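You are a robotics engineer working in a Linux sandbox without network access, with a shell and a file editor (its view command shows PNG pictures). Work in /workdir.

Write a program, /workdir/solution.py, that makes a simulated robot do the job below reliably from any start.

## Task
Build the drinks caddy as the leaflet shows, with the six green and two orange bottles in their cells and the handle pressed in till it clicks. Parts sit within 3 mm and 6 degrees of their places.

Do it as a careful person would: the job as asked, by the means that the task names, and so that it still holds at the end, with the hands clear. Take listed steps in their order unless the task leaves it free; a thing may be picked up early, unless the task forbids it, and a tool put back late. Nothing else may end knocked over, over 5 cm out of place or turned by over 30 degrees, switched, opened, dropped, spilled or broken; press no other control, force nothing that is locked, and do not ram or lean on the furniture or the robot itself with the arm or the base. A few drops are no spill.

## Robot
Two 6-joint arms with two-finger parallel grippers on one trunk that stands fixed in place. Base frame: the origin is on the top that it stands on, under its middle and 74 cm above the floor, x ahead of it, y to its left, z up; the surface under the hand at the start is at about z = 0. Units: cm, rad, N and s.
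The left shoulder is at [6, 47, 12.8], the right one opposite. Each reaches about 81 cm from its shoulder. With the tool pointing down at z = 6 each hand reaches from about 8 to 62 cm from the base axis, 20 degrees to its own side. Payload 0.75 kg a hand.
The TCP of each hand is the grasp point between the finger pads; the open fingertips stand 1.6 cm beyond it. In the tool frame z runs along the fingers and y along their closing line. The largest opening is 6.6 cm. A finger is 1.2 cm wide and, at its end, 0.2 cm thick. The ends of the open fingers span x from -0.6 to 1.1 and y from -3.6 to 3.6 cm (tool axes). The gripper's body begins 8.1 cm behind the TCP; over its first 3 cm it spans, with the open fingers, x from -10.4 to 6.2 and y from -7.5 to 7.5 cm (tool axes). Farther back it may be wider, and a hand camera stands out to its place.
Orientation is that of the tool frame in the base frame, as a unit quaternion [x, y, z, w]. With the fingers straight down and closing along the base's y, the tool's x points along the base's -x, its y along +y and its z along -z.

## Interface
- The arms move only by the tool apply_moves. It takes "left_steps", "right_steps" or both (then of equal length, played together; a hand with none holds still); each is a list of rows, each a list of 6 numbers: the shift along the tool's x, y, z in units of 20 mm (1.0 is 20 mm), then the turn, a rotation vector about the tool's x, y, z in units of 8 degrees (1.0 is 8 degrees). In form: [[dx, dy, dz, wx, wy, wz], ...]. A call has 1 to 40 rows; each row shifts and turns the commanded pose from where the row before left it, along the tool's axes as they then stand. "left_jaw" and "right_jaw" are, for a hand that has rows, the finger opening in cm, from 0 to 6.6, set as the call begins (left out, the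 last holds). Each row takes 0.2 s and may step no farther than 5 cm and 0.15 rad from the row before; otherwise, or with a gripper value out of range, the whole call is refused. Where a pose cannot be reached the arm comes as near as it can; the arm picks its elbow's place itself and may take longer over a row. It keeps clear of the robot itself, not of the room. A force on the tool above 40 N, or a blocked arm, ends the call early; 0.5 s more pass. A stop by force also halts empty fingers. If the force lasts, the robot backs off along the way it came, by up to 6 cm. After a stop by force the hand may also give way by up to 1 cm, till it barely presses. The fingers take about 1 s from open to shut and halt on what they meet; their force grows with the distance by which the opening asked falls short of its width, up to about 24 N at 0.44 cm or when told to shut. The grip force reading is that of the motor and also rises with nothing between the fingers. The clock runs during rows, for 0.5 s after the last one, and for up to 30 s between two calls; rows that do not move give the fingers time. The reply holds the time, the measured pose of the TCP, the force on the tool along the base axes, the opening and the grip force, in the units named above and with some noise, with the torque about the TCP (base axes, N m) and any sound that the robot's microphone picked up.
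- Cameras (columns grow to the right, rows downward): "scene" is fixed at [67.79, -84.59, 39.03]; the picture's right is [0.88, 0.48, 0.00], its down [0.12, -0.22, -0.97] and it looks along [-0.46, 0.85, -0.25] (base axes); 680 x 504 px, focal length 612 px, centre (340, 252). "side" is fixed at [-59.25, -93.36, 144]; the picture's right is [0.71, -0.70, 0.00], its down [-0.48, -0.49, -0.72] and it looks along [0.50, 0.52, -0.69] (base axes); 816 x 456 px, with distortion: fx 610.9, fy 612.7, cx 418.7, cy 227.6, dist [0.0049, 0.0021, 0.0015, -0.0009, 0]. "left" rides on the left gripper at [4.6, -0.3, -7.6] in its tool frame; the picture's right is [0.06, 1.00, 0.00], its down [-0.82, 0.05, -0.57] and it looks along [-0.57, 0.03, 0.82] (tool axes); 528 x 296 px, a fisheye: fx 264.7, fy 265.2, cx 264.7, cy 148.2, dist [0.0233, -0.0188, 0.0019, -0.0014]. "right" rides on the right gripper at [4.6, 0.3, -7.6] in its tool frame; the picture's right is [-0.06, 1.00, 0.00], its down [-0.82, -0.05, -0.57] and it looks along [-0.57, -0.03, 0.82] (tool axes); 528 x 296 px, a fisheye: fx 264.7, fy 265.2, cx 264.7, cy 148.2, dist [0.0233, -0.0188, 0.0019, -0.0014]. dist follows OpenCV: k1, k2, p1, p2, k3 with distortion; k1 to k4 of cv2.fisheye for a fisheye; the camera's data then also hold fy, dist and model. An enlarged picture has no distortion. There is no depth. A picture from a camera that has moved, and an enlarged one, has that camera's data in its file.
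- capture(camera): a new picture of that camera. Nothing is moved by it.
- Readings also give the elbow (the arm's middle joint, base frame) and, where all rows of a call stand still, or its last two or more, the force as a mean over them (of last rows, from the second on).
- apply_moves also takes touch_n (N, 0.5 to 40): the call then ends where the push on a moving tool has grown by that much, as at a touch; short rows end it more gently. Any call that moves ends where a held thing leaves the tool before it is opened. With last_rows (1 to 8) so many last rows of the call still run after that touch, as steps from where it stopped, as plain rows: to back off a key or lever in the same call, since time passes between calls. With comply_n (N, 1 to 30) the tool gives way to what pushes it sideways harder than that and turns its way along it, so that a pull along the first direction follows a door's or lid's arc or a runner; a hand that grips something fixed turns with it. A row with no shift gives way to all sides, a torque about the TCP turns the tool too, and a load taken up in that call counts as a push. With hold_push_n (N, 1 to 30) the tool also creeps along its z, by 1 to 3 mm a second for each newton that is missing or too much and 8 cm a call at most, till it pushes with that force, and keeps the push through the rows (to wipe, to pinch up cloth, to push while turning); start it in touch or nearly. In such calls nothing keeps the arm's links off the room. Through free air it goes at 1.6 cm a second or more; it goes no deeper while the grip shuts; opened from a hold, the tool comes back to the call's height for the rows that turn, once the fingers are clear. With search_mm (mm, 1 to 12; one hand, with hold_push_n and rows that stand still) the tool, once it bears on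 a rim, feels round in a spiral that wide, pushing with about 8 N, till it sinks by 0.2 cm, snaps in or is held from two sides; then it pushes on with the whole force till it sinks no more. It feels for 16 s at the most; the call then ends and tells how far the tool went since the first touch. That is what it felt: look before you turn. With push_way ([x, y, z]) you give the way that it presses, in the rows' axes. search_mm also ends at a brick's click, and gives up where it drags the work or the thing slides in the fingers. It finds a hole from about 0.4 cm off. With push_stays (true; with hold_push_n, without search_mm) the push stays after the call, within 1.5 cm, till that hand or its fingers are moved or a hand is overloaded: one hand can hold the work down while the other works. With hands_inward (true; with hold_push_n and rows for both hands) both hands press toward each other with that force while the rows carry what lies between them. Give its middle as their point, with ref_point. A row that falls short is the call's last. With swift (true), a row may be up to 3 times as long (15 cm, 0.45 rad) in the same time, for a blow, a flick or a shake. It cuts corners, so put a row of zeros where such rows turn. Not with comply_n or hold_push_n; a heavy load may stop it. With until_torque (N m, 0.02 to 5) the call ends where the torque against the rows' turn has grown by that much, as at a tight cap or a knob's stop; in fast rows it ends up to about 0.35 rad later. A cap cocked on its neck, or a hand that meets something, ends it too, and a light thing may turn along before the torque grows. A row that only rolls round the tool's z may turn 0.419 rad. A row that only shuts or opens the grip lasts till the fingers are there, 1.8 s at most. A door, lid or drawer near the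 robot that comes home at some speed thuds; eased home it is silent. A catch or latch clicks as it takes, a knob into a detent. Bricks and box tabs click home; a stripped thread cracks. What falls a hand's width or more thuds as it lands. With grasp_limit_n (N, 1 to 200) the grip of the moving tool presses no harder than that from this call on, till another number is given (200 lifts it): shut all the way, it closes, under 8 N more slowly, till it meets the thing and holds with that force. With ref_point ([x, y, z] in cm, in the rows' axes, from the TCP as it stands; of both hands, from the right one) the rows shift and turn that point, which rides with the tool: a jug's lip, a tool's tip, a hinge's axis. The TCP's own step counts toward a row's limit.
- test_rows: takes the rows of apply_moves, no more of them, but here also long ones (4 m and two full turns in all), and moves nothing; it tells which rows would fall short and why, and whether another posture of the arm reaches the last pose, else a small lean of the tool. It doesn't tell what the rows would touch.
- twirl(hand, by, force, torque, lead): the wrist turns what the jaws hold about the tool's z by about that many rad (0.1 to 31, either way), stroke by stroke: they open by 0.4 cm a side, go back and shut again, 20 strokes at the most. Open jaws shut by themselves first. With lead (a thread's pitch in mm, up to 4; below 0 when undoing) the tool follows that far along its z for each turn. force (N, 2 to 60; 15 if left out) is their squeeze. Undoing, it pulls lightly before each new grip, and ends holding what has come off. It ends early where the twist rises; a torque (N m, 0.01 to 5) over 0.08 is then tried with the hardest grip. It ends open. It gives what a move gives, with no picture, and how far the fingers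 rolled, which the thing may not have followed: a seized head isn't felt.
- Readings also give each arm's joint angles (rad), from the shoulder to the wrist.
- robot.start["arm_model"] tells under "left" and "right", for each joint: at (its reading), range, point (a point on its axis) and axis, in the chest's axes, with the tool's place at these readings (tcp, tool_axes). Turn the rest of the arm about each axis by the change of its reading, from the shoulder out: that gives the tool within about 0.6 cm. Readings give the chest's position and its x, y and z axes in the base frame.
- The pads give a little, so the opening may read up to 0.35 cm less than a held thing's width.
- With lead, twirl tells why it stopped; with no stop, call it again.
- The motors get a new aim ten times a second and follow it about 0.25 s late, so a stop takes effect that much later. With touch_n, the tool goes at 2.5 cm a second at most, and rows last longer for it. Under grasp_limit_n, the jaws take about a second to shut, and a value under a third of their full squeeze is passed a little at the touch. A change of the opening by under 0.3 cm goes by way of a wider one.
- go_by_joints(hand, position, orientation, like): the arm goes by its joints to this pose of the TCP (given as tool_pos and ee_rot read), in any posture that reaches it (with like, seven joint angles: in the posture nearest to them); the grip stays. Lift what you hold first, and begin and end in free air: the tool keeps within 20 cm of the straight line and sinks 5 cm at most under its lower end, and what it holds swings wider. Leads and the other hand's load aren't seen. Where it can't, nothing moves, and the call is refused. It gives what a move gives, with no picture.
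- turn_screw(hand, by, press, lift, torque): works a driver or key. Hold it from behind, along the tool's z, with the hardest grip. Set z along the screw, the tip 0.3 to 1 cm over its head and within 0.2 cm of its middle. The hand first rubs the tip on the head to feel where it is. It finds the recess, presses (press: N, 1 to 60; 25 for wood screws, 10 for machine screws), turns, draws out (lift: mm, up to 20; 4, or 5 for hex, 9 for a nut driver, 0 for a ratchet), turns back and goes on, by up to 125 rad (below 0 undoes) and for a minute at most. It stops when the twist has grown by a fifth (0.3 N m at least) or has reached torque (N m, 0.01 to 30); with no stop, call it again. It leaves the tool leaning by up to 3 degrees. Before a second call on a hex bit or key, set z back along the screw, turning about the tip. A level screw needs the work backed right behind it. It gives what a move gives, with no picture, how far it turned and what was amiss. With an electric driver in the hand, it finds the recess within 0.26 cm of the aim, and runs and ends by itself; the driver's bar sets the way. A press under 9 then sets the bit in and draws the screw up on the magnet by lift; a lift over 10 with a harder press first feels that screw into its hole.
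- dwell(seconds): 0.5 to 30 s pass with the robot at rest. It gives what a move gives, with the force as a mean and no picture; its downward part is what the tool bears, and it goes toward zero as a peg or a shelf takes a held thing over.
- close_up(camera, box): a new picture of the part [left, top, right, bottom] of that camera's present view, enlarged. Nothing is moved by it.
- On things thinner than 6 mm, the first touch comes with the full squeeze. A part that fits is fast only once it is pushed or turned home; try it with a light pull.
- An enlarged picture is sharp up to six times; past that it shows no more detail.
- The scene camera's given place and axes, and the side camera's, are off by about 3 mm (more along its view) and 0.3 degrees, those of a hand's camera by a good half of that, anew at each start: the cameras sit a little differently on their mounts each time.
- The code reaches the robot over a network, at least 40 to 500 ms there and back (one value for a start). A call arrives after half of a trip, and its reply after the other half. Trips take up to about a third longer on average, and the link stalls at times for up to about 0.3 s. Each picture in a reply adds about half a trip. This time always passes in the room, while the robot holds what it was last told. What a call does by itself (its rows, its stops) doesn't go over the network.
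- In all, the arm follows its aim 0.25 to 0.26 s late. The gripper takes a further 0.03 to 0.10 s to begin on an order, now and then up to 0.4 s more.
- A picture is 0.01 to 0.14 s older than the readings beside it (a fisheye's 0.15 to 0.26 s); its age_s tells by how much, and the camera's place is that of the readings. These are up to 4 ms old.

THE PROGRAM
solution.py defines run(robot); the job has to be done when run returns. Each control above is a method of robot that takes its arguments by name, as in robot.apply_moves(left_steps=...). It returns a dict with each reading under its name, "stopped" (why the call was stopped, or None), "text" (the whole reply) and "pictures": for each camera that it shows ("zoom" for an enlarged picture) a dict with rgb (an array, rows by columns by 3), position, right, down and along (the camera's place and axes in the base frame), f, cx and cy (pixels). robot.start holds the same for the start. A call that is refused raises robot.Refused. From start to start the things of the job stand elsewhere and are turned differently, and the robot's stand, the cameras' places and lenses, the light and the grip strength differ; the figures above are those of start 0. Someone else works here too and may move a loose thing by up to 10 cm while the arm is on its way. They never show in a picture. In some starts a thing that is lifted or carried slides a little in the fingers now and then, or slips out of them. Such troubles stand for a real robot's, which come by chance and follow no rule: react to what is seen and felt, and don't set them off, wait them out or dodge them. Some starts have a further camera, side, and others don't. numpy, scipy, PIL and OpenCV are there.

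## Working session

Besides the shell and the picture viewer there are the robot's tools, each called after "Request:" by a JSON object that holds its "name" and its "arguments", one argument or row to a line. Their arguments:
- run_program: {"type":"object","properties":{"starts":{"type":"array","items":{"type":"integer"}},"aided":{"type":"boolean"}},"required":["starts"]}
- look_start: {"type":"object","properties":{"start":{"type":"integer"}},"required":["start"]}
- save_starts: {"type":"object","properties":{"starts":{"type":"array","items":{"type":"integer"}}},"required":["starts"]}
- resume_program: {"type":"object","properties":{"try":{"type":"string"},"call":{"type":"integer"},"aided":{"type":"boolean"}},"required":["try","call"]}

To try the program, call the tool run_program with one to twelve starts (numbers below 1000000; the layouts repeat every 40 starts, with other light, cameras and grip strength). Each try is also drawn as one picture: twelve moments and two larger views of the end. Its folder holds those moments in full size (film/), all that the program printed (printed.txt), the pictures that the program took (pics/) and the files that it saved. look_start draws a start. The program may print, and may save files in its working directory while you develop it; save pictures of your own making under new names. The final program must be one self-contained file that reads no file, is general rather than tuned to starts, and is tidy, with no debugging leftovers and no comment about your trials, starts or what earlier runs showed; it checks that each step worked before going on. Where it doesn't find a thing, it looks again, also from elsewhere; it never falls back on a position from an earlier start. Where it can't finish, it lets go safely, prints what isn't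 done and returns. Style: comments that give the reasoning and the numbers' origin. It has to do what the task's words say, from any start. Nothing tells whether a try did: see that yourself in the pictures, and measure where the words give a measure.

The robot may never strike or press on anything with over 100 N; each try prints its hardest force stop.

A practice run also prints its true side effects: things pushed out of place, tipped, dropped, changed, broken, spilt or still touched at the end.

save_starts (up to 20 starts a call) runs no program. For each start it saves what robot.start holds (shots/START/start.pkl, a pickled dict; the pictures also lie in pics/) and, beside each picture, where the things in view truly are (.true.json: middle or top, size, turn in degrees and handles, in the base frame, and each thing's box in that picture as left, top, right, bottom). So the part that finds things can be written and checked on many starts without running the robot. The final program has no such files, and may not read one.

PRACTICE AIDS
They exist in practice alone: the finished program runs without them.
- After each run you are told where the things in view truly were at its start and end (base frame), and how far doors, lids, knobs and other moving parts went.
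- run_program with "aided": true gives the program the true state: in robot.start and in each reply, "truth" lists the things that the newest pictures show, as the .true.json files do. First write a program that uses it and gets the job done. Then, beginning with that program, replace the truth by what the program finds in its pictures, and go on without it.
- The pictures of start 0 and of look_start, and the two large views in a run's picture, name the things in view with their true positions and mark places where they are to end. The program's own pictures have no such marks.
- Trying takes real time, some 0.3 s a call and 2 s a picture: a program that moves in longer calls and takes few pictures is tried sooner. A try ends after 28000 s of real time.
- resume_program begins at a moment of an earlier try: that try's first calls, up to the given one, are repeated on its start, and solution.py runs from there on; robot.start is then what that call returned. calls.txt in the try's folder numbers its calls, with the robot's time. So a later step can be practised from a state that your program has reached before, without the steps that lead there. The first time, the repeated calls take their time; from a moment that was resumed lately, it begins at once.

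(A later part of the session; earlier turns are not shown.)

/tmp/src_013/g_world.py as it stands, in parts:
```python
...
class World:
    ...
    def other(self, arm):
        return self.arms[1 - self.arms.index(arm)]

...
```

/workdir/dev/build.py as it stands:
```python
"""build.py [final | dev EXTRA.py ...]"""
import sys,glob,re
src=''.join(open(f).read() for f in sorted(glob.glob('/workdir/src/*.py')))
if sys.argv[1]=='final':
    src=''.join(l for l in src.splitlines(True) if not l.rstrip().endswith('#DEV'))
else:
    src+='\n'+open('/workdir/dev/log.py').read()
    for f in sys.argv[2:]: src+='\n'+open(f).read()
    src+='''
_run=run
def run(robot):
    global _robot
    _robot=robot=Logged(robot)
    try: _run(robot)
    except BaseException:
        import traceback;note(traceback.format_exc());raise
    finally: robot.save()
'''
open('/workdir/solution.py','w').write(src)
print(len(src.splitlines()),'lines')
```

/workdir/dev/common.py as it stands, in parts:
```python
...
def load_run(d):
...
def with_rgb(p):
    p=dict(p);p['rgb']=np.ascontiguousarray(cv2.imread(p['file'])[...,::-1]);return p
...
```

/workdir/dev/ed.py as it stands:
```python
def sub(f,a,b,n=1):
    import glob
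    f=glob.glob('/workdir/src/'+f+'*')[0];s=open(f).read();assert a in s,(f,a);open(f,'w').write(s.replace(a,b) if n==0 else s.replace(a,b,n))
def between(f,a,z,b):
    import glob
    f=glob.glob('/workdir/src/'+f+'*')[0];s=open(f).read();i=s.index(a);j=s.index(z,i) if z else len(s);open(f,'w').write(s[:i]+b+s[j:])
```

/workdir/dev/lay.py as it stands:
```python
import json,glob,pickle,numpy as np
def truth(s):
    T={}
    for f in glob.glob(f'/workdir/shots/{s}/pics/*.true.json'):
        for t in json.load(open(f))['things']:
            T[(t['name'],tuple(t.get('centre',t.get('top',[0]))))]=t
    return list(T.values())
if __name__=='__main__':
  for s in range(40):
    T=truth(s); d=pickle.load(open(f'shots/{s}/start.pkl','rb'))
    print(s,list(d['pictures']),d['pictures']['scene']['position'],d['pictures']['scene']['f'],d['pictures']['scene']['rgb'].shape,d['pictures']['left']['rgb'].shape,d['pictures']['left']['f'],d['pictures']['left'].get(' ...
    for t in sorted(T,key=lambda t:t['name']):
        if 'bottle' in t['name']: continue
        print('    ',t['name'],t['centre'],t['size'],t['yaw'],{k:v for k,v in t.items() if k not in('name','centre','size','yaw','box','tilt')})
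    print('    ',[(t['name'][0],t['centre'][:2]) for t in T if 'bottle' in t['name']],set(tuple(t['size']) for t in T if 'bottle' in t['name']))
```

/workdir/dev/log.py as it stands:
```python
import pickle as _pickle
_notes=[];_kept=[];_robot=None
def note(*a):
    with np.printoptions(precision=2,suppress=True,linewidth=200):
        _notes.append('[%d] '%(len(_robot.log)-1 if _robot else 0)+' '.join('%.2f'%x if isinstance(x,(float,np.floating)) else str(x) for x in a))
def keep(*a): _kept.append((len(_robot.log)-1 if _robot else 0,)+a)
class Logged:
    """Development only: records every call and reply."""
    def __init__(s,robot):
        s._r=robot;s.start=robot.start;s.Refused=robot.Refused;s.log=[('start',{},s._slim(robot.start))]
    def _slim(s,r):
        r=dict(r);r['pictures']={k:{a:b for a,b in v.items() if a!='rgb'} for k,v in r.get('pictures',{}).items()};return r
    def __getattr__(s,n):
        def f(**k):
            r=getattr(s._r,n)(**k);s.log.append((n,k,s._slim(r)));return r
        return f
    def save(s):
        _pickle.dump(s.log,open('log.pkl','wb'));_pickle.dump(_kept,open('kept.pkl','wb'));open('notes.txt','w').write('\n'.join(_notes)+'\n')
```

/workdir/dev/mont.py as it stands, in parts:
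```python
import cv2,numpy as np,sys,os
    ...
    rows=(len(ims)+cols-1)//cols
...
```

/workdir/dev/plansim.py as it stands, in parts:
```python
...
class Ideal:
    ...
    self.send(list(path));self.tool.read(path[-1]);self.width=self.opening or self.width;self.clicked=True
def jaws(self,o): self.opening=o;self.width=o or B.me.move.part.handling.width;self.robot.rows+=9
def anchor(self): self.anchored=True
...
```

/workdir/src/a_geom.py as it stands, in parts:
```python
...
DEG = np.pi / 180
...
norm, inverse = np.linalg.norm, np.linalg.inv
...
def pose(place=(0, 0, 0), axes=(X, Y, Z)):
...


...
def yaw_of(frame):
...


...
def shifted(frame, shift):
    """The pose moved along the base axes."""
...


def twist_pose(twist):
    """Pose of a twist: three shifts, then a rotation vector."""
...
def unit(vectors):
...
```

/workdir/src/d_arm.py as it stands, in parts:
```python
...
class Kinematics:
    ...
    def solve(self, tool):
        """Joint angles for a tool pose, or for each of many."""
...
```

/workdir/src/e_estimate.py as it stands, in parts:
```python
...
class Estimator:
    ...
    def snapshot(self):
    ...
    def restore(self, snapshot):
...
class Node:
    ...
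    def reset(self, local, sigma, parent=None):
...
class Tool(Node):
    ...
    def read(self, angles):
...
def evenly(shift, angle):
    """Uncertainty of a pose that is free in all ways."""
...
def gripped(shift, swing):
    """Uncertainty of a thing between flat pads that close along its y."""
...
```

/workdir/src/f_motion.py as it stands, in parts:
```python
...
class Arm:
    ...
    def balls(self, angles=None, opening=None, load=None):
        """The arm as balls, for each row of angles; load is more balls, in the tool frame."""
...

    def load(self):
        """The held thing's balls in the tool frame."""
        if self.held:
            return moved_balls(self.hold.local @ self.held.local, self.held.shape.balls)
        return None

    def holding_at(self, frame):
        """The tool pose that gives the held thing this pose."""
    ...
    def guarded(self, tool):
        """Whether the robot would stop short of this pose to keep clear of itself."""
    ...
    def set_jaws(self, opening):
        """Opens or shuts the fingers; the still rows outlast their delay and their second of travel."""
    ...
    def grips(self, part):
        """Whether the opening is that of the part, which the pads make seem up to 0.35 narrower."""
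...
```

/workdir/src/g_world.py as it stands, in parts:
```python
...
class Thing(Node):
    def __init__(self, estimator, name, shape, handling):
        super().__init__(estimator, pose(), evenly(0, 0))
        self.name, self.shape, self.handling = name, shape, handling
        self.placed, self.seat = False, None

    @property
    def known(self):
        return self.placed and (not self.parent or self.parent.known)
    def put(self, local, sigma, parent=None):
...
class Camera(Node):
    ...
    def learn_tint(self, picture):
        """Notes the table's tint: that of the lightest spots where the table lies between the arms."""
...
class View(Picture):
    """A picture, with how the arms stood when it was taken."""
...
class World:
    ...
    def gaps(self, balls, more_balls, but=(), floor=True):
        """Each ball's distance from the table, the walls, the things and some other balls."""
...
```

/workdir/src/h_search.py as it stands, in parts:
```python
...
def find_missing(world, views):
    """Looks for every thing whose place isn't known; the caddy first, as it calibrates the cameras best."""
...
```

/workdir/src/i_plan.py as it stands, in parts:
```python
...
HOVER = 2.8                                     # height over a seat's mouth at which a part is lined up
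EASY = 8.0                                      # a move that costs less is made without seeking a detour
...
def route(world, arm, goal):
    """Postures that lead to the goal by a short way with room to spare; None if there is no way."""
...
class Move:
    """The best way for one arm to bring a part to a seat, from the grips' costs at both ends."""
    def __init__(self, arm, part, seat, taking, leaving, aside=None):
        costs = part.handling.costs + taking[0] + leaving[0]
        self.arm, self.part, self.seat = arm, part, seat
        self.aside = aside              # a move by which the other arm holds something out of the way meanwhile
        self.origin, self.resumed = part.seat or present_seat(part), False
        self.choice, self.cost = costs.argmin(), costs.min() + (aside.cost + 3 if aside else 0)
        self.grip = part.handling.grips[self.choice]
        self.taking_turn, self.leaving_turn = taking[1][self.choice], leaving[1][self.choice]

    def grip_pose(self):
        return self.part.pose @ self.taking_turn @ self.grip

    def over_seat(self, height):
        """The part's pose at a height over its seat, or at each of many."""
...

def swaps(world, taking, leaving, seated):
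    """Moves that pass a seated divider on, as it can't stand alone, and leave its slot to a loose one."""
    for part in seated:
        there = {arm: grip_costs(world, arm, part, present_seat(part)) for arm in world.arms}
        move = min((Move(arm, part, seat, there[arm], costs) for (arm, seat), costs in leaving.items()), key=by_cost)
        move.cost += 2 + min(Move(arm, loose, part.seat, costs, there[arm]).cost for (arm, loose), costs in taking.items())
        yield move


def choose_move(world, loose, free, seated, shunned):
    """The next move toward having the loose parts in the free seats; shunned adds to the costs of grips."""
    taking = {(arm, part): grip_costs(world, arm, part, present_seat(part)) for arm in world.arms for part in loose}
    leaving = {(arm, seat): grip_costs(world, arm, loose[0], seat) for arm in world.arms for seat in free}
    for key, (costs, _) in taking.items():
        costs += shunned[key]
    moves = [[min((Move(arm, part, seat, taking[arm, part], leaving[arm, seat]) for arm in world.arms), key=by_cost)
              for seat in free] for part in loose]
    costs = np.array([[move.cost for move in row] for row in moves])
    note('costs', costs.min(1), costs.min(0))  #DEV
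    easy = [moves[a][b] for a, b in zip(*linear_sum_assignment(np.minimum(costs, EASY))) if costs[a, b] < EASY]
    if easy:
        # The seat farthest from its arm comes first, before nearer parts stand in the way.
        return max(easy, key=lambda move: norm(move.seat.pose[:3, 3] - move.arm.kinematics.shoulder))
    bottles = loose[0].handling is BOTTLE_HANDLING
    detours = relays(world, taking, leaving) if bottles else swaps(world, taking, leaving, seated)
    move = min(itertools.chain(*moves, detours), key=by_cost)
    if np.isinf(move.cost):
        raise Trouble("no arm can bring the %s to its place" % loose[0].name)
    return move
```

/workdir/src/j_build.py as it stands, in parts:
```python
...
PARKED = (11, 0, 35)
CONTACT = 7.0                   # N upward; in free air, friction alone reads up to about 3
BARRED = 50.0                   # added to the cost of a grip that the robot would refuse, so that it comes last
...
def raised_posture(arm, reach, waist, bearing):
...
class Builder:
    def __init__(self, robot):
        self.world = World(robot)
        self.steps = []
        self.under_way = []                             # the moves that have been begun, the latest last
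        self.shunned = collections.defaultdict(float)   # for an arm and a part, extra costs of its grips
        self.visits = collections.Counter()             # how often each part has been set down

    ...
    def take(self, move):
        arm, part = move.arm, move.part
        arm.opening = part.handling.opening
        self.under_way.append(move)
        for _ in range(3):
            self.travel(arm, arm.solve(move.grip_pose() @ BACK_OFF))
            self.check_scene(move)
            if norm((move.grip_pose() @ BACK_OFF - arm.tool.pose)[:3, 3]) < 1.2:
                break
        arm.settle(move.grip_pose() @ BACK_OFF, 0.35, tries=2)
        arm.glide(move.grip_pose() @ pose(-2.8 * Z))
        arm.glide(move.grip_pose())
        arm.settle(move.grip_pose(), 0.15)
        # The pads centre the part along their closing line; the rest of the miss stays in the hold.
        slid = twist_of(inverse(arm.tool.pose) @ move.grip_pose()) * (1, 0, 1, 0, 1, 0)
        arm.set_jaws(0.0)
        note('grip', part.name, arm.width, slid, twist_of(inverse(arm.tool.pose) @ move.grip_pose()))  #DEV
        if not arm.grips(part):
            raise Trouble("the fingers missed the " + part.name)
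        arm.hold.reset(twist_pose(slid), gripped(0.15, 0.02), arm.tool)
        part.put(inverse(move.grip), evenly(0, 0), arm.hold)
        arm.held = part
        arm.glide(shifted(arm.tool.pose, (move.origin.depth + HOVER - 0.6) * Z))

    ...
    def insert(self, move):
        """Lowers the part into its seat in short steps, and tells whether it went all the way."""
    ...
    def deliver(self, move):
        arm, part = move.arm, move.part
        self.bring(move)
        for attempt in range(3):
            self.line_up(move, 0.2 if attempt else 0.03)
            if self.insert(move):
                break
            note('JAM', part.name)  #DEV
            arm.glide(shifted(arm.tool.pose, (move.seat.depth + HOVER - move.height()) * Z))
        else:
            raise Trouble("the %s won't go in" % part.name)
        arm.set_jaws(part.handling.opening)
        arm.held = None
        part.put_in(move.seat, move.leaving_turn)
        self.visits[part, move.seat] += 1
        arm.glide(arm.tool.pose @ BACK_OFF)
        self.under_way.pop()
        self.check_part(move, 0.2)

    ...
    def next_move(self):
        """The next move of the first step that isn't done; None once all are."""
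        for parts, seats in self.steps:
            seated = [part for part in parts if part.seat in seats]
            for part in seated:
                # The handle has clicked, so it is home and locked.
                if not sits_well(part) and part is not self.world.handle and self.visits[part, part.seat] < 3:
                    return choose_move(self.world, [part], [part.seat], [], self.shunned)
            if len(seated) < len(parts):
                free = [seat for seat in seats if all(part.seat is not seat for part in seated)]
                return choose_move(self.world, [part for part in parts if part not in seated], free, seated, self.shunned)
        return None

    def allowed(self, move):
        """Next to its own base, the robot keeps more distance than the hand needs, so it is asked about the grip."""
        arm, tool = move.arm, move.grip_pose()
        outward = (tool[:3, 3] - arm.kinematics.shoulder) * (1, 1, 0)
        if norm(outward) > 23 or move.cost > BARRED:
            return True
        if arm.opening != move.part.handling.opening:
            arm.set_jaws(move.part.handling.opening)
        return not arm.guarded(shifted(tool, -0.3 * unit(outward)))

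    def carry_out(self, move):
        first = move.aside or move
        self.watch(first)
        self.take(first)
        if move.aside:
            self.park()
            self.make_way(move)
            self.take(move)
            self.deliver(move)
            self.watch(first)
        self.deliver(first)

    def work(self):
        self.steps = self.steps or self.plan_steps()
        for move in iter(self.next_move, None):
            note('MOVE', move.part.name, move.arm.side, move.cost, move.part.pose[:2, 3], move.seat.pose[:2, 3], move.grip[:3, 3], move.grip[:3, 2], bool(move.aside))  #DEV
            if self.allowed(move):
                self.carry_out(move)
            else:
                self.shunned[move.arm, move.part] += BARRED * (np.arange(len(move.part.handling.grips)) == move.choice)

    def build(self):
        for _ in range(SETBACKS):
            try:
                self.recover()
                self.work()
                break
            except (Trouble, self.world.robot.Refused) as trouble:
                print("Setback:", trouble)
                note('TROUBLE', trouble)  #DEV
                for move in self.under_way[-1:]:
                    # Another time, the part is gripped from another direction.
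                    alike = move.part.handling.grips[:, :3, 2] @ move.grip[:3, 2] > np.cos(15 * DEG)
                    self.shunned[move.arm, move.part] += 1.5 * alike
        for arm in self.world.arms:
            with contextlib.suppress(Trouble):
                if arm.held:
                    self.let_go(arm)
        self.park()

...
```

```bash
cd /workdir && sed -i 's/B.me.move.part/B.me.under_way[-1].part/' dev/plansim.py
export OMP_NUM_THREADS=1; (python3 dev/plansim.py 14 16 31 32 10 15 > /tmp/p1 2>&1 & python3 dev/plansim.py 29 33 3 11 25 37 > /tmp/p2 2>&1; wait); cat /tmp/p1 /tmp/p2 | cut -c1-220 | uniq
```

```text
14 ok lL0:0 sL10:1 sL10:1 sL10:1 gR60:7 gR50:5 gL30:2 gL30:3 gL20:0 hL-20:4 >R60:18 gL10:0 oR40:3 oL20:4 hL-50:9 | 877s cpu 21s surv 5.0 gap 1.0 look -0.22
16 ok lL0:0 sL10:1 sL10:1 sL10:1 gR50:7 gR50:5 gL10:0 gL50:7 >R30:4 gL20:1 hL-20:3 >R70:18 gL10:0 oR40:3 oL30:3 hL30:4 | 913s cpu 24s surv 5.0 gap 1.0 look -0.15
31 ok lL0:0 sL10:1 sL10:1 sL10:1 gR40:3 gR30:2 gR30:2 gR30:3 gL30:2 gL20:4 oR30:3 hR-20:5 >L70:24 oL30:3 hL40:5 | 940s cpu 27s surv -6.1 gap -6.3 look -0.15
Setback: there is no free way for the left arm
32 ok lL0:0 sL10:1 sL10:1 sL10:0 gR40:3 gR40:3 gR30:4 gL20:1 gL30:4 gL30:12 hR20:5 >L40:14 gL10:1 oR50:5 oL20:2 hL40:6 | 968s cpu 35s surv 5.0 gap 0.7 look -0.20
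10 ok lL0:0 sL10:1 sL10:1 sL-10:0 gR40:4 gR40:3 gR30:2 gR30:2 gR30:3 gL30:4 oR40:4 oR30:3 hL-50:8 | 819s cpu 27s surv -7.0 gap -7.2 look -0.15
15 ok lL0:0 sL-10:1 sL-10:1 sL10:1 gR40:5 gR40:3 gR30:2 gR30:2 gR30:1 gR10:1 oR30:2 oR10:1 hL30:9 | 784s cpu 26s surv -5.4 gap -5.6 look -0.14
29 ok lL0:0 sL-10:1 sL-10:1 sL-10:0 gR40:4 gR40:3 gR30:2 gL40:4 gL40:5 >R70:14 gL10:0 oR30:2 oR20:1 hL30:4 | 789s cpu 20s surv 5.0 gap 1.0 look -0.13
33 ok lL0:1 sL10:2 sL-10:1 sL-10:1 gR40:3 gR40:3 gR30:2 gR30:2 gR30:1 >R60:15 gL10:1 oR30:1 oR20:1 hR-50:9 | 827s cpu 25s surv 3.1 gap 1.0 look -0.13
Setback: there is no free way for the left arm
3 ok lL0:0 sL10:1 sL-10:0 sL10:1 gR30:2 gR30:3 gR30:3 gL20:1 gL30:3 >R50:12 gL20:2 oR50:5 oL40:3 hL0:6 hL0:9 hR-20:9 | 1018s cpu 68s surv 3.1 gap 1.0 look -0.23
11 ok lL0:0 sL10:1 sL-10:0 sL10:1 gR40:4 gR40:4 gR40:4 gL30:2 gL30:1 gL50:11 oR50:5 >R10:4 oL30:2 hR10:6 | 818s cpu 23s surv 3.1 gap 1.0 look -0.15
25 ok lL10:1 sL-10:1 sL-10:1 sR0:5 sL10:1 gR40:4 gR30:2 gR30:2 gR30:1 gR10:1 gL30:2 oR20:1 oR10:0 hL40:6 | 848s cpu 23s surv -8.5 gap -8.7 look -0.23
37 ok lL0:1 sL10:0 sL10:0 sL10:0 gR30:2 gR30:2 gR30:1 gR30:1 gR20:1 >R60:12 gL10:1 oR30:1 oR10:0 hR-50:9 | 820s cpu 25s surv 3.1 gap 1.0 look -0.16
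```

```bash
cd /workdir && export OMP_NUM_THREADS=1; cat > /tmp/t.py <<'EOF'
import sys;sys.path.insert(0,'dev')
from plansim import *
for n in (10,15,25,31):
    r=Ideal(n);w=World(r)
    for a in w.arms:
        g=w.gaps(a.balls(),a.other.balls()[0])[0];print(n,a.side,a.tool.pose[:3,3],a.tool.angles,g.min(),a.balls()[0][g.argmin()])
EOF
python3 /tmp/t.py; python3 dev/plansim.py 32 -v | grep -B12 -A3 TROUBLE | cut -c1-200
```

```text
10 left [29.26 59.83 22.49] [ 0.5  -0.3   1.89  0.    1.57  0.5 ] -7.203237003062685 [29.9  65.9  31.33  2.3 ]
10 right [ 33.36 -25.14  26.25] [ 0.67 -0.01  1.47  0.    1.71  0.67] 5.0 [ 33.42 -21.71  24.91   0.35]
15 left [30.04 58.25 21.28] [ 0.44 -0.29  1.93  0.    1.53  0.43] -5.623267207935046 [30.69 64.32 30.12  2.3 ]
15 right [ 36.69 -33.02  28.27] [ 0.43 -0.05  1.45 -0.    1.76  0.43] 5.0 [ 36.76 -29.58  26.94   0.35]
25 left [39.46 61.34 25.61] [0.4  0.04 1.43 0.   1.7  0.4 ] -8.714480212844041 [40.14 67.41 34.45  2.3 ]
25 right [ 39.6  -34.    22.86] [0.37 0.01 1.55 0.   1.59 0.37] 5.0 [ 39.67 -30.55  21.54   0.35]
31 left [29.74 58.97 22.07] [ 0.46 -0.29  1.91  0.    1.55  0.46] -6.3244082488493545 [30.39 65.02 30.92  2.3 ]
31 right [ 39.5  -46.93  21.92] [ 0.   -0.07  1.68 -0.    1.55 -0.  ] 5.0 [ 39.56 -43.48  20.61   0.35]
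  settle [-0.03 -0.   -0.04] [ 0.  0. -0.]
  lower 0.0 [-0.  0.  0.  0. -0.  0.] [-0.5 -0.3  0.3]
  miss [ 0.  0.  0.  0.  0. -0.] hold [0. 0. 0. 0. 0. 0.]
costs [11.6] [11.6]
MOVE green bottle left 11.604366108047742 [61.2 13.7] [13.66 19.26] [ 0.   0.  14.6] [ 0.5   0.   -0.87] False
  lookouts 39 0.009220877315706765
  route right 1 2.500162560989254 2.500162560989254 [4.53 4.95] 4.534841393087922
  route left 2 81.10662163758155 65.27823766748187 [4.2 1.6] 1.596803489176021
  settle [0. 0. 0.] [ 0.  0. -0.]
  settle [ 0.  0. -0.] [-0.  0.  0.]
grip green bottle 3.04 [-0. -0.  0. -0. -0. -0.] [-0. -0.  0. -0. -0. -0.]
Setback: there is no free way for the left arm
TROUBLE there is no free way for the left arm
  route right 1 97.53068949284832 97.53068949284832 [4.95 5.  ] 4.946326138734975
  lookouts 40 -0.0518515822807316
  route right 1 59.11205112752134 59.11205112752134 [5. 5.] 5.0
Setback: there is no free way for the left arm
TROUBLE there is no free way for the left arm
  route right 1 59.11205112752134 59.11205112752134 [5. 5.] 5.0
  lookouts 40 -0.08297281051949783
  route right 1 54.0258990220929 54.0258990220929 [5. 5.] 5.0
```

```bash
cd /workdir && cat > /tmp/e.py <<'EOF'
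import sys;sys.path.insert(0,'dev')
from ed import *
sub('f_','''    def load(self):''','''    def take_hold(self, part, grip, slid=pose()):
        """From now on the part rides with the tool."""
        self.hold.reset(slid, gripped(0.15, 0.02), self.tool)
        part.put(inverse(grip), evenly(0, 0), self.hold)
        self.held = part

    def load(self):''')
sub('j_','''        arm.hold.reset(twist_pose(slid), gripped(0.15, 0.02), arm.tool)
        part.put(inverse(move.grip), evenly(0, 0), arm.hold)
        arm.held = part
''','''        arm.take_hold(part, move.grip, twist_pose(slid))
''')
sub('g_','''        self.placed, self.seat = False, None

    @property''','''        self.placed, self.seat = False, None
        self.shunned = collections.defaultdict(float)   # for each way of taking it, what its grips cost extra

    @property''')
sub('j_',"        self.shunned = collections.defaultdict(float)   # for an arm and a part, extra costs of its grips\n","")
sub('i_','''        costs = part.handling.costs + taking[0] + leaving[0]
''','''        costs = part.handling.costs + part.shunned[arm, bool(aside)] + taking[0] + leaving[0]
''')
sub('i_','''    def grip_pose(self):''','''    def shun(self, cost, within):
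        """Makes this grip dearer from now on, and those whose direction is within an angle of it."""
        alike = self.part.handling.grips[:, :3, 2] @ self.grip[:3, 2] > np.cos(within) + 1e-6
        alike[self.choice] = True
        self.part.shunned[self.arm, bool(self.aside)] += cost * alike

    def grip_pose(self):''')
sub('i_','''seated, shunned):
    """The next move toward having the loose parts in the free seats; shunned adds to the costs of grips."""''','''seated):
    """The next move toward having the loose parts in the free seats."""''')
sub('i_','''    for key, (costs, _) in taking.items():
        costs += shunned[key]
''','')
sub('j_',', self.shunned)',')',0)
between('j_','    def allowed(self','    def carry_out','''    def allowed(self, move):
        """Next to its own base, the robot keeps more distance than the hand needs, so it is asked about the grip."""
        arm, tool = move.arm, move.grip_pose()
        outward = (tool[:3, 3] - arm.kinematics.shoulder) * (1, 1, 0)
        if norm(outward) > 23:
            return True
        if arm.opening != move.part.handling.opening:
            arm.set_jaws(move.part.handling.opening)
        return not arm.guarded(shifted(tool, -0.3 * unit(outward)))

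    def has_way(self, move):
        """Whether the part, once lifted, can be carried to its seat; this is played through in the model alone."""
        world, arm, before = self.world, move.arm, self.world.estimator.snapshot()
        arm.tool.read(arm.solve(shifted(move.grip_pose(), (move.origin.depth + LIFT) * Z)))
        arm.other.tool.read(raised_posture(arm.other, *PARKED))
        arm.take_hold(move.part, move.grip)
        if move.aside:
            move.aside.part.put(pose(), evenly(0, 0), arm.other.tool)
        way = route(world, arm, arm.solve(arm.holding_at(move.over_seat(move.seat.depth + HOVER))))
        world.estimator.restore(before)
        arm.held = None
        return bool(way)

''')
sub('j_','(move.origin.depth + HOVER - 0.6)','(move.origin.depth + LIFT)')
sub('j_','CONTACT = 7.0','LIFT = 2.2                      # how far a part is lifted clear of its seat before it is carried off\nCONTACT = 7.0')
between('j_','            if self.allowed(move):','    def build','''            if move.cost < BARRED and not self.allowed(move):
                move.shun(BARRED, 0)
            elif move.cost < BARRED and not self.has_way(move):
                move.shun(EASY, np.pi)
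            else:
                self.carry_out(move)

''')
between('j_','                    # Another time, the part','        for arm in self.world.arms:\n            with','''                    move.shun(1.5, 15 * DEG)            # another time, the part is gripped from another direction
''')
sub('j_','''        self.visits[part, move.seat] += 1
''','''        part.shunned.clear()
        self.visits[part, move.seat] += 1
''')
sub('j_','''        part.shunned.clear()
''','''        if move.seat is not move.origin:
            part.shunned.clear()
''')
EOF
python3 /tmp/e.py; grep -n "bottle, seat, there\|part, seat, there" src/i_plan.py
export OMP_NUM_THREADS=1; (python3 dev/plansim.py $(seq 0 19) > /tmp/p1 2>&1 & python3 dev/plansim.py $(seq 20 39) > /tmp/p2 2>&1; wait); cat /tmp/p1 /tmp/p2 | cut -c1-220 | uniq | grep -E "^(3|14|32|16|31|29|33) |Setback|Error|\[" ; cat /tmp/p1 /tmp/p2 | grep -c " ok "
```

```text
237:        move.cost += 2 + min(Move(arm, bottle, seat, there[arm], costs).cost for (arm, seat), costs in leaving.items())
245:        move = min((Move(arm, part, seat, there[arm], costs) for (arm, seat), costs in leaving.items()), key=by_cost)
Still running in the background as job /tmp/bash_jobs.1000/3bf8b0c230a1 (pid 4539).
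```

```bash
cat /tmp/bash_jobs.1000/3bf8b0c230a1/stdout; cd /workdir && cat > /tmp/e.py <<'EOF'
import sys;sys.path.insert(0,'dev')
from ed import *
sub('i_','''        move.cost += 2 + min(Move(arm, bottle, seat, there[arm], costs).cost for (arm, seat), costs in leaving.items())''',
'''        move.cost += 2 + min((bottle.handling.costs + there[arm][0] + costs).min() for (arm, _), (costs, _) in leaving.items())''')
EOF
python3 /tmp/e.py; export OMP_NUM_THREADS=1; (python3 dev/plansim.py 32 > /tmp/p1 2>&1 & python3 dev/plansim.py 3 > /tmp/p2 2>&1; wait); cat /tmp/p1 /tmp/p2 | cut -c1-220 | uniq
```

```text
237:        move.cost += 2 + min(Move(arm, bottle, seat, there[arm], costs).cost for (arm, seat), costs in leaving.items())
245:        move = min((Move(arm, part, seat, there[arm], costs) for (arm, seat), costs in leaving.items()), key=by_cost)
3 ok lL0:0 sL10:1 sL-10:0 sL10:1 gR30:2 gR30:3 gR30:3 gL20:1 gL30:3 >R50:12 gL20:2 oR50:5 oL40:3 hR-20:9 | 868s cpu 47s surv 3.1 gap 1.0 look -0.23
14 ok lL0:0 sL10:1 sL10:1 sL10:1 gR60:7 gR50:5 gL30:2 gL30:3 gL20:0 hL-20:4 >R60:18 gL10:0 oR40:3 oL20:4 hL-50:9 | 877s cpu 34s surv 5.0 gap 1.0 look -0.22
16 ok lL0:0 sL10:1 sL10:1 sL10:1 gR50:7 gR50:5 gL10:0 gL50:7 >R30:4 gL20:1 hL-20:3 >R70:18 gL10:0 oR40:3 oL30:3 hL30:4 | 913s cpu 35s surv 5.0 gap 1.0 look -0.15
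29 ok lL0:0 sL-10:1 sL-10:1 sL-10:0 gR40:4 gR40:3 gR30:2 gL40:4 gL40:5 >R70:14 gL10:0 oR30:2 oR20:1 hL30:4 | 789s cpu 28s surv 5.0 gap 1.0 look -0.13
31 ok lL0:0 sL10:1 sL10:1 sL10:1 gR40:3 gR30:2 gR30:2 gR30:3 gL30:2 gL20:4 oR30:3 hR-20:5 >L70:24 oL30:3 hL40:5 | 940s cpu 39s surv -6.1 gap -6.3 look -0.15
Setback: there is no free way for the left arm
32 ok lL0:0 sL10:1 sL10:1 sL10:0 gR40:3 gR40:3 gR30:4 gL20:1 gL30:4 gL30:52 hR20:5 >L40:54 gL10:1 oR50:5 oL20:2 hL40:6 | 968s cpu 71s surv 5.0 gap 0.7 look -0.20
33 ok lL0:1 sL10:2 sL-10:1 sL-10:1 gR40:3 gR40:3 gR30:2 gR30:2 gR30:1 >R60:15 gL10:1 oR30:1 oR20:1 hR-50:9 | 827s cpu 39s surv 3.1 gap 1.0 look -0.13
40
32 ok lL0:0 sL10:1 sL10:1 sL10:0 gR40:3 gR40:3 gR30:4 gL20:1 gL30:4 hR20:5 >L40:14 gL10:1 oR50:5 oL20:2 hL40:6 | 918s cpu 44s surv 5.0 gap 1.0 look -0.20
3 ok lL0:0 sL10:1 sL-10:0 sL10:1 gR30:2 gR30:3 gR30:3 gL20:1 gL30:3 >R50:12 gL20:2 oR50:5 oL40:3 hR-20:9 | 868s cpu 53s surv 3.1 gap 1.0 look -0.23
```

```bash
cd /workdir && cat > dev/det.py <<'EOF'
"""det.py [runs...] [-v] [-s]: the first survey's finding on recorded pictures"""
from common import *
from lay import truth
import common
class Fake:
    def __init__(s,start):
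        s.start=dict(start);s.start['pictures']={k:with_rgb(v) for k,v in start['pictures'].items()}
def load(d,skip=()):
    L=load_run(d);w=World(Fake(L[0][2]));shots=[]
    for n,a,r in L[1:]:
        if n=='close_up': break
        if n in('apply_moves','go_by_joints'):
            if any(not s[1].arm for s in shots) and len(shots)>8: break
            for arm in w.arms: arm.read(r)
        elif n=='capture' and a['camera'] not in skip:
            p=with_rgb(list(r['pictures'].values())[0]);cam=w.cameras[a['camera']];cam.learn_tint(p)
            shots.append((p,cam,[arm.tool.angles for arm in w.arms]))
    V=[View(*s) for s in shots]
    for v,s in zip(V,shots): v.file=s[0]['file']
    return w,V,truth(int(d.split('start')[1])%40)
def errors(w,T):
    o=[]
    for n,things in(('drinks',[w.caddy]),('caddy handle',[w.handle]),('long',[w.long]),('short',w.shorts),('lime',w.greens),('orange',w.oranges),('leaflet',[w.leaflet])):
        e=[min([norm(th.pose[:2,3]-t['centre'][:2]) for th in things if th.known]+[99]) for t in T if n in t['name']]
        if e: o.append('%s %.2f'%(n[-6:],max(e)))
    return ' '.join(o)
if __name__=='__main__':
    D=[a for a in sys.argv[1:] if 'runs' in a] or sorted(glob.glob('runs/010_*'))
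    for d in D:
        N=[];common.note=print if '-v' in sys.argv else lambda *a:N.append(a)
        w,V,T=load(d,['side'] if '-s' in sys.argv else[]);t=time.time();find_missing(w,V)
        print(d,len(V),errors(w,T),w.leaflet.pose[:2,3],round(yaw_of(w.leaflet.pose)/DEG),'%.0fs'%(time.time()-t))
        print('    ',' '.join('%s%.2f'%(a[1][0],a[2]) for a in N if a[0]=='  found?'))
EOF
export OMP_NUM_THREADS=1; (python3 dev/det.py > /tmp/p1 2>&1 & python3 dev/det.py -s > /tmp/p2 2>&1; wait); cat /tmp/p1 /tmp/p2 | cut -c1-220
```

```text
runs/010_start42 14 drinks 0.06 handle 0.09 long 0.06 short 0.10 lime 0.11 orange 0.06 [66. 38.] 3 4s
     c0.60 h0.64 d0.61 g0.56 g0.54 g0.57 g0.55 g0.57 g0.53 o0.51 o0.45
runs/010_start44 14 drinks 0.25 handle 0.32 long 0.54 short 0.66 lime 0.31 orange 0.18 [64. 42.] -3 4s
     c0.62 h0.59 d0.53 g0.52 g0.52 g0.51 g0.50 g0.49 g0.57 o0.41 o0.44
runs/010_start46 14 drinks 0.32 handle 0.46 long 0.42 short 0.61 lime 0.45 orange 0.35 [65. 53.] -3 4s
     c0.56 h0.49 d0.50 g0.49 g0.58 g0.52 g0.39 g0.53 g0.49 o0.43 o0.41
runs/010_start52 14 drinks 0.15 handle 0.29 long 0.31 short 0.33 lime 0.38 orange 0.27 [69. 38.] 0 4s
     c0.65 h0.57 d0.52 g0.47 g0.56 g0.61 g0.53 g0.60 g0.56 o0.39 o0.46
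runs/010_start54 14 drinks 0.08 handle 0.05 long 0.10 short 0.17 lime 0.14 orange 0.12 [69. 53.] -3 4s
     c0.67 h0.62 d0.60 g0.55 g0.60 g0.52 g0.53 g0.52 g0.53 o0.50 o0.44
runs/010_start57 14 drinks 0.44 handle 0.50 long 0.51 short 0.56 lime 0.55 orange 0.50 [65. 38.] 0 4s
     c0.63 h0.60 d0.49 g0.44 g0.54 g0.53 g0.49 g0.51 g0.03 g0.03 g0.51 o0.48 o0.43
runs/010_start63 14 drinks 0.25 handle 0.23 long 0.32 short 0.46 lime 0.26 orange 0.22 [67. 47.] -6 4s
     c0.58 h0.59 d0.57 g0.52 g0.51 g0.53 g0.56 g0.55 g0.54 o0.49 o0.53
runs/010_start71 14 drinks 0.17 handle 0.20 long 0.09 short 0.19 lime 0.24 orange 0.20 [70. 31.] 3 4s
     c0.63 h0.57 d0.49 g0.48 g0.54 g0.51 g0.52 g0.47 g0.49 o0.48 o0.45
runs/010_start42 13 drinks 0.10 handle 0.08 long 0.03 short 0.12 lime 0.13 orange 0.08 [66. 38.] 3 4s
     c0.60 h0.64 d0.62 g0.56 g0.54 g0.57 g0.54 g0.58 g0.54 o0.51 o0.47
runs/010_start44 13 drinks 0.26 handle 0.34 long 0.61 short 0.71 lime 0.37 orange 0.25 [64. 42.] -3 4s
     c0.63 h0.59 d0.53 g0.51 g0.50 g0.50 g0.50 g0.49 g0.59 o0.41 o0.44
runs/010_start46 13 drinks 0.32 handle 0.47 long 0.36 short 0.55 lime 0.46 orange 0.39 [65. 53.] -3 4s
     c0.56 h0.48 d0.49 g0.49 g0.57 g0.51 g0.39 g0.53 g0.49 o0.43 o0.42
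runs/010_start52 13 drinks 0.16 handle 0.30 long 0.39 short 0.37 lime 0.43 orange 0.25 [69. 38.] 0 4s
     c0.65 h0.56 d0.51 g0.57 g0.46 g0.62 g0.60 g0.53 g0.57 o0.37 o0.47
runs/010_start54 13 drinks 0.04 handle 0.04 long 0.19 short 0.29 lime 0.09 orange 0.08 [69. 53.] -3 4s
     c0.67 h0.62 d0.60 g0.62 g0.55 g0.52 g0.53 g0.53 g0.54 o0.51 o0.44
runs/010_start57 13 drinks 0.52 handle 0.58 long 0.58 short 0.65 lime 0.61 orange 0.56 [66. 38.] 3 4s
     c0.61 h0.60 d0.47 g0.45 g0.54 g0.53 g0.52 g0.54 g0.50 o0.50 o0.43
runs/010_start63 13 drinks 0.30 handle 0.27 long 0.38 short 0.54 lime 0.27 orange 0.26 [67. 47.] -6 4s
     c0.58 h0.59 d0.57 g0.51 g0.58 g0.52 g0.53 g0.55 g0.54 o0.48 o0.55
runs/010_start71 13 drinks 0.19 handle 0.22 long 0.14 short 0.21 lime 0.29 orange 0.23 [70. 31.] 3 4s
     c0.61 h0.56 d0.49 g0.53 g0.47 g0.49 g0.53 g0.47 g0.48 o0.44 o0.53
```

```bash
cd /workdir && python3 - <<'EOF'
s=open('dev/log.py').read()
s=s.replace("import pickle as _pickle","import pickle as _pickle,time as _time").replace("r=getattr(s._r,n)(**k);s.log.append((n,k,s._slim(r)));return r","t=_time.time();r=getattr(s._r,n)(**k);s.log.append((n,k,dict(s._slim(r),wall=(t,_time.time()))));return r")
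open('dev/log.py','w').write(s)
EOF
python3 dev/build.py dev; cp -r src /tmp/src_016; df -h /workdir | tail -1
```

```text
2003 lines
/dev/vda        252G  2.2G   79G   3% /
```

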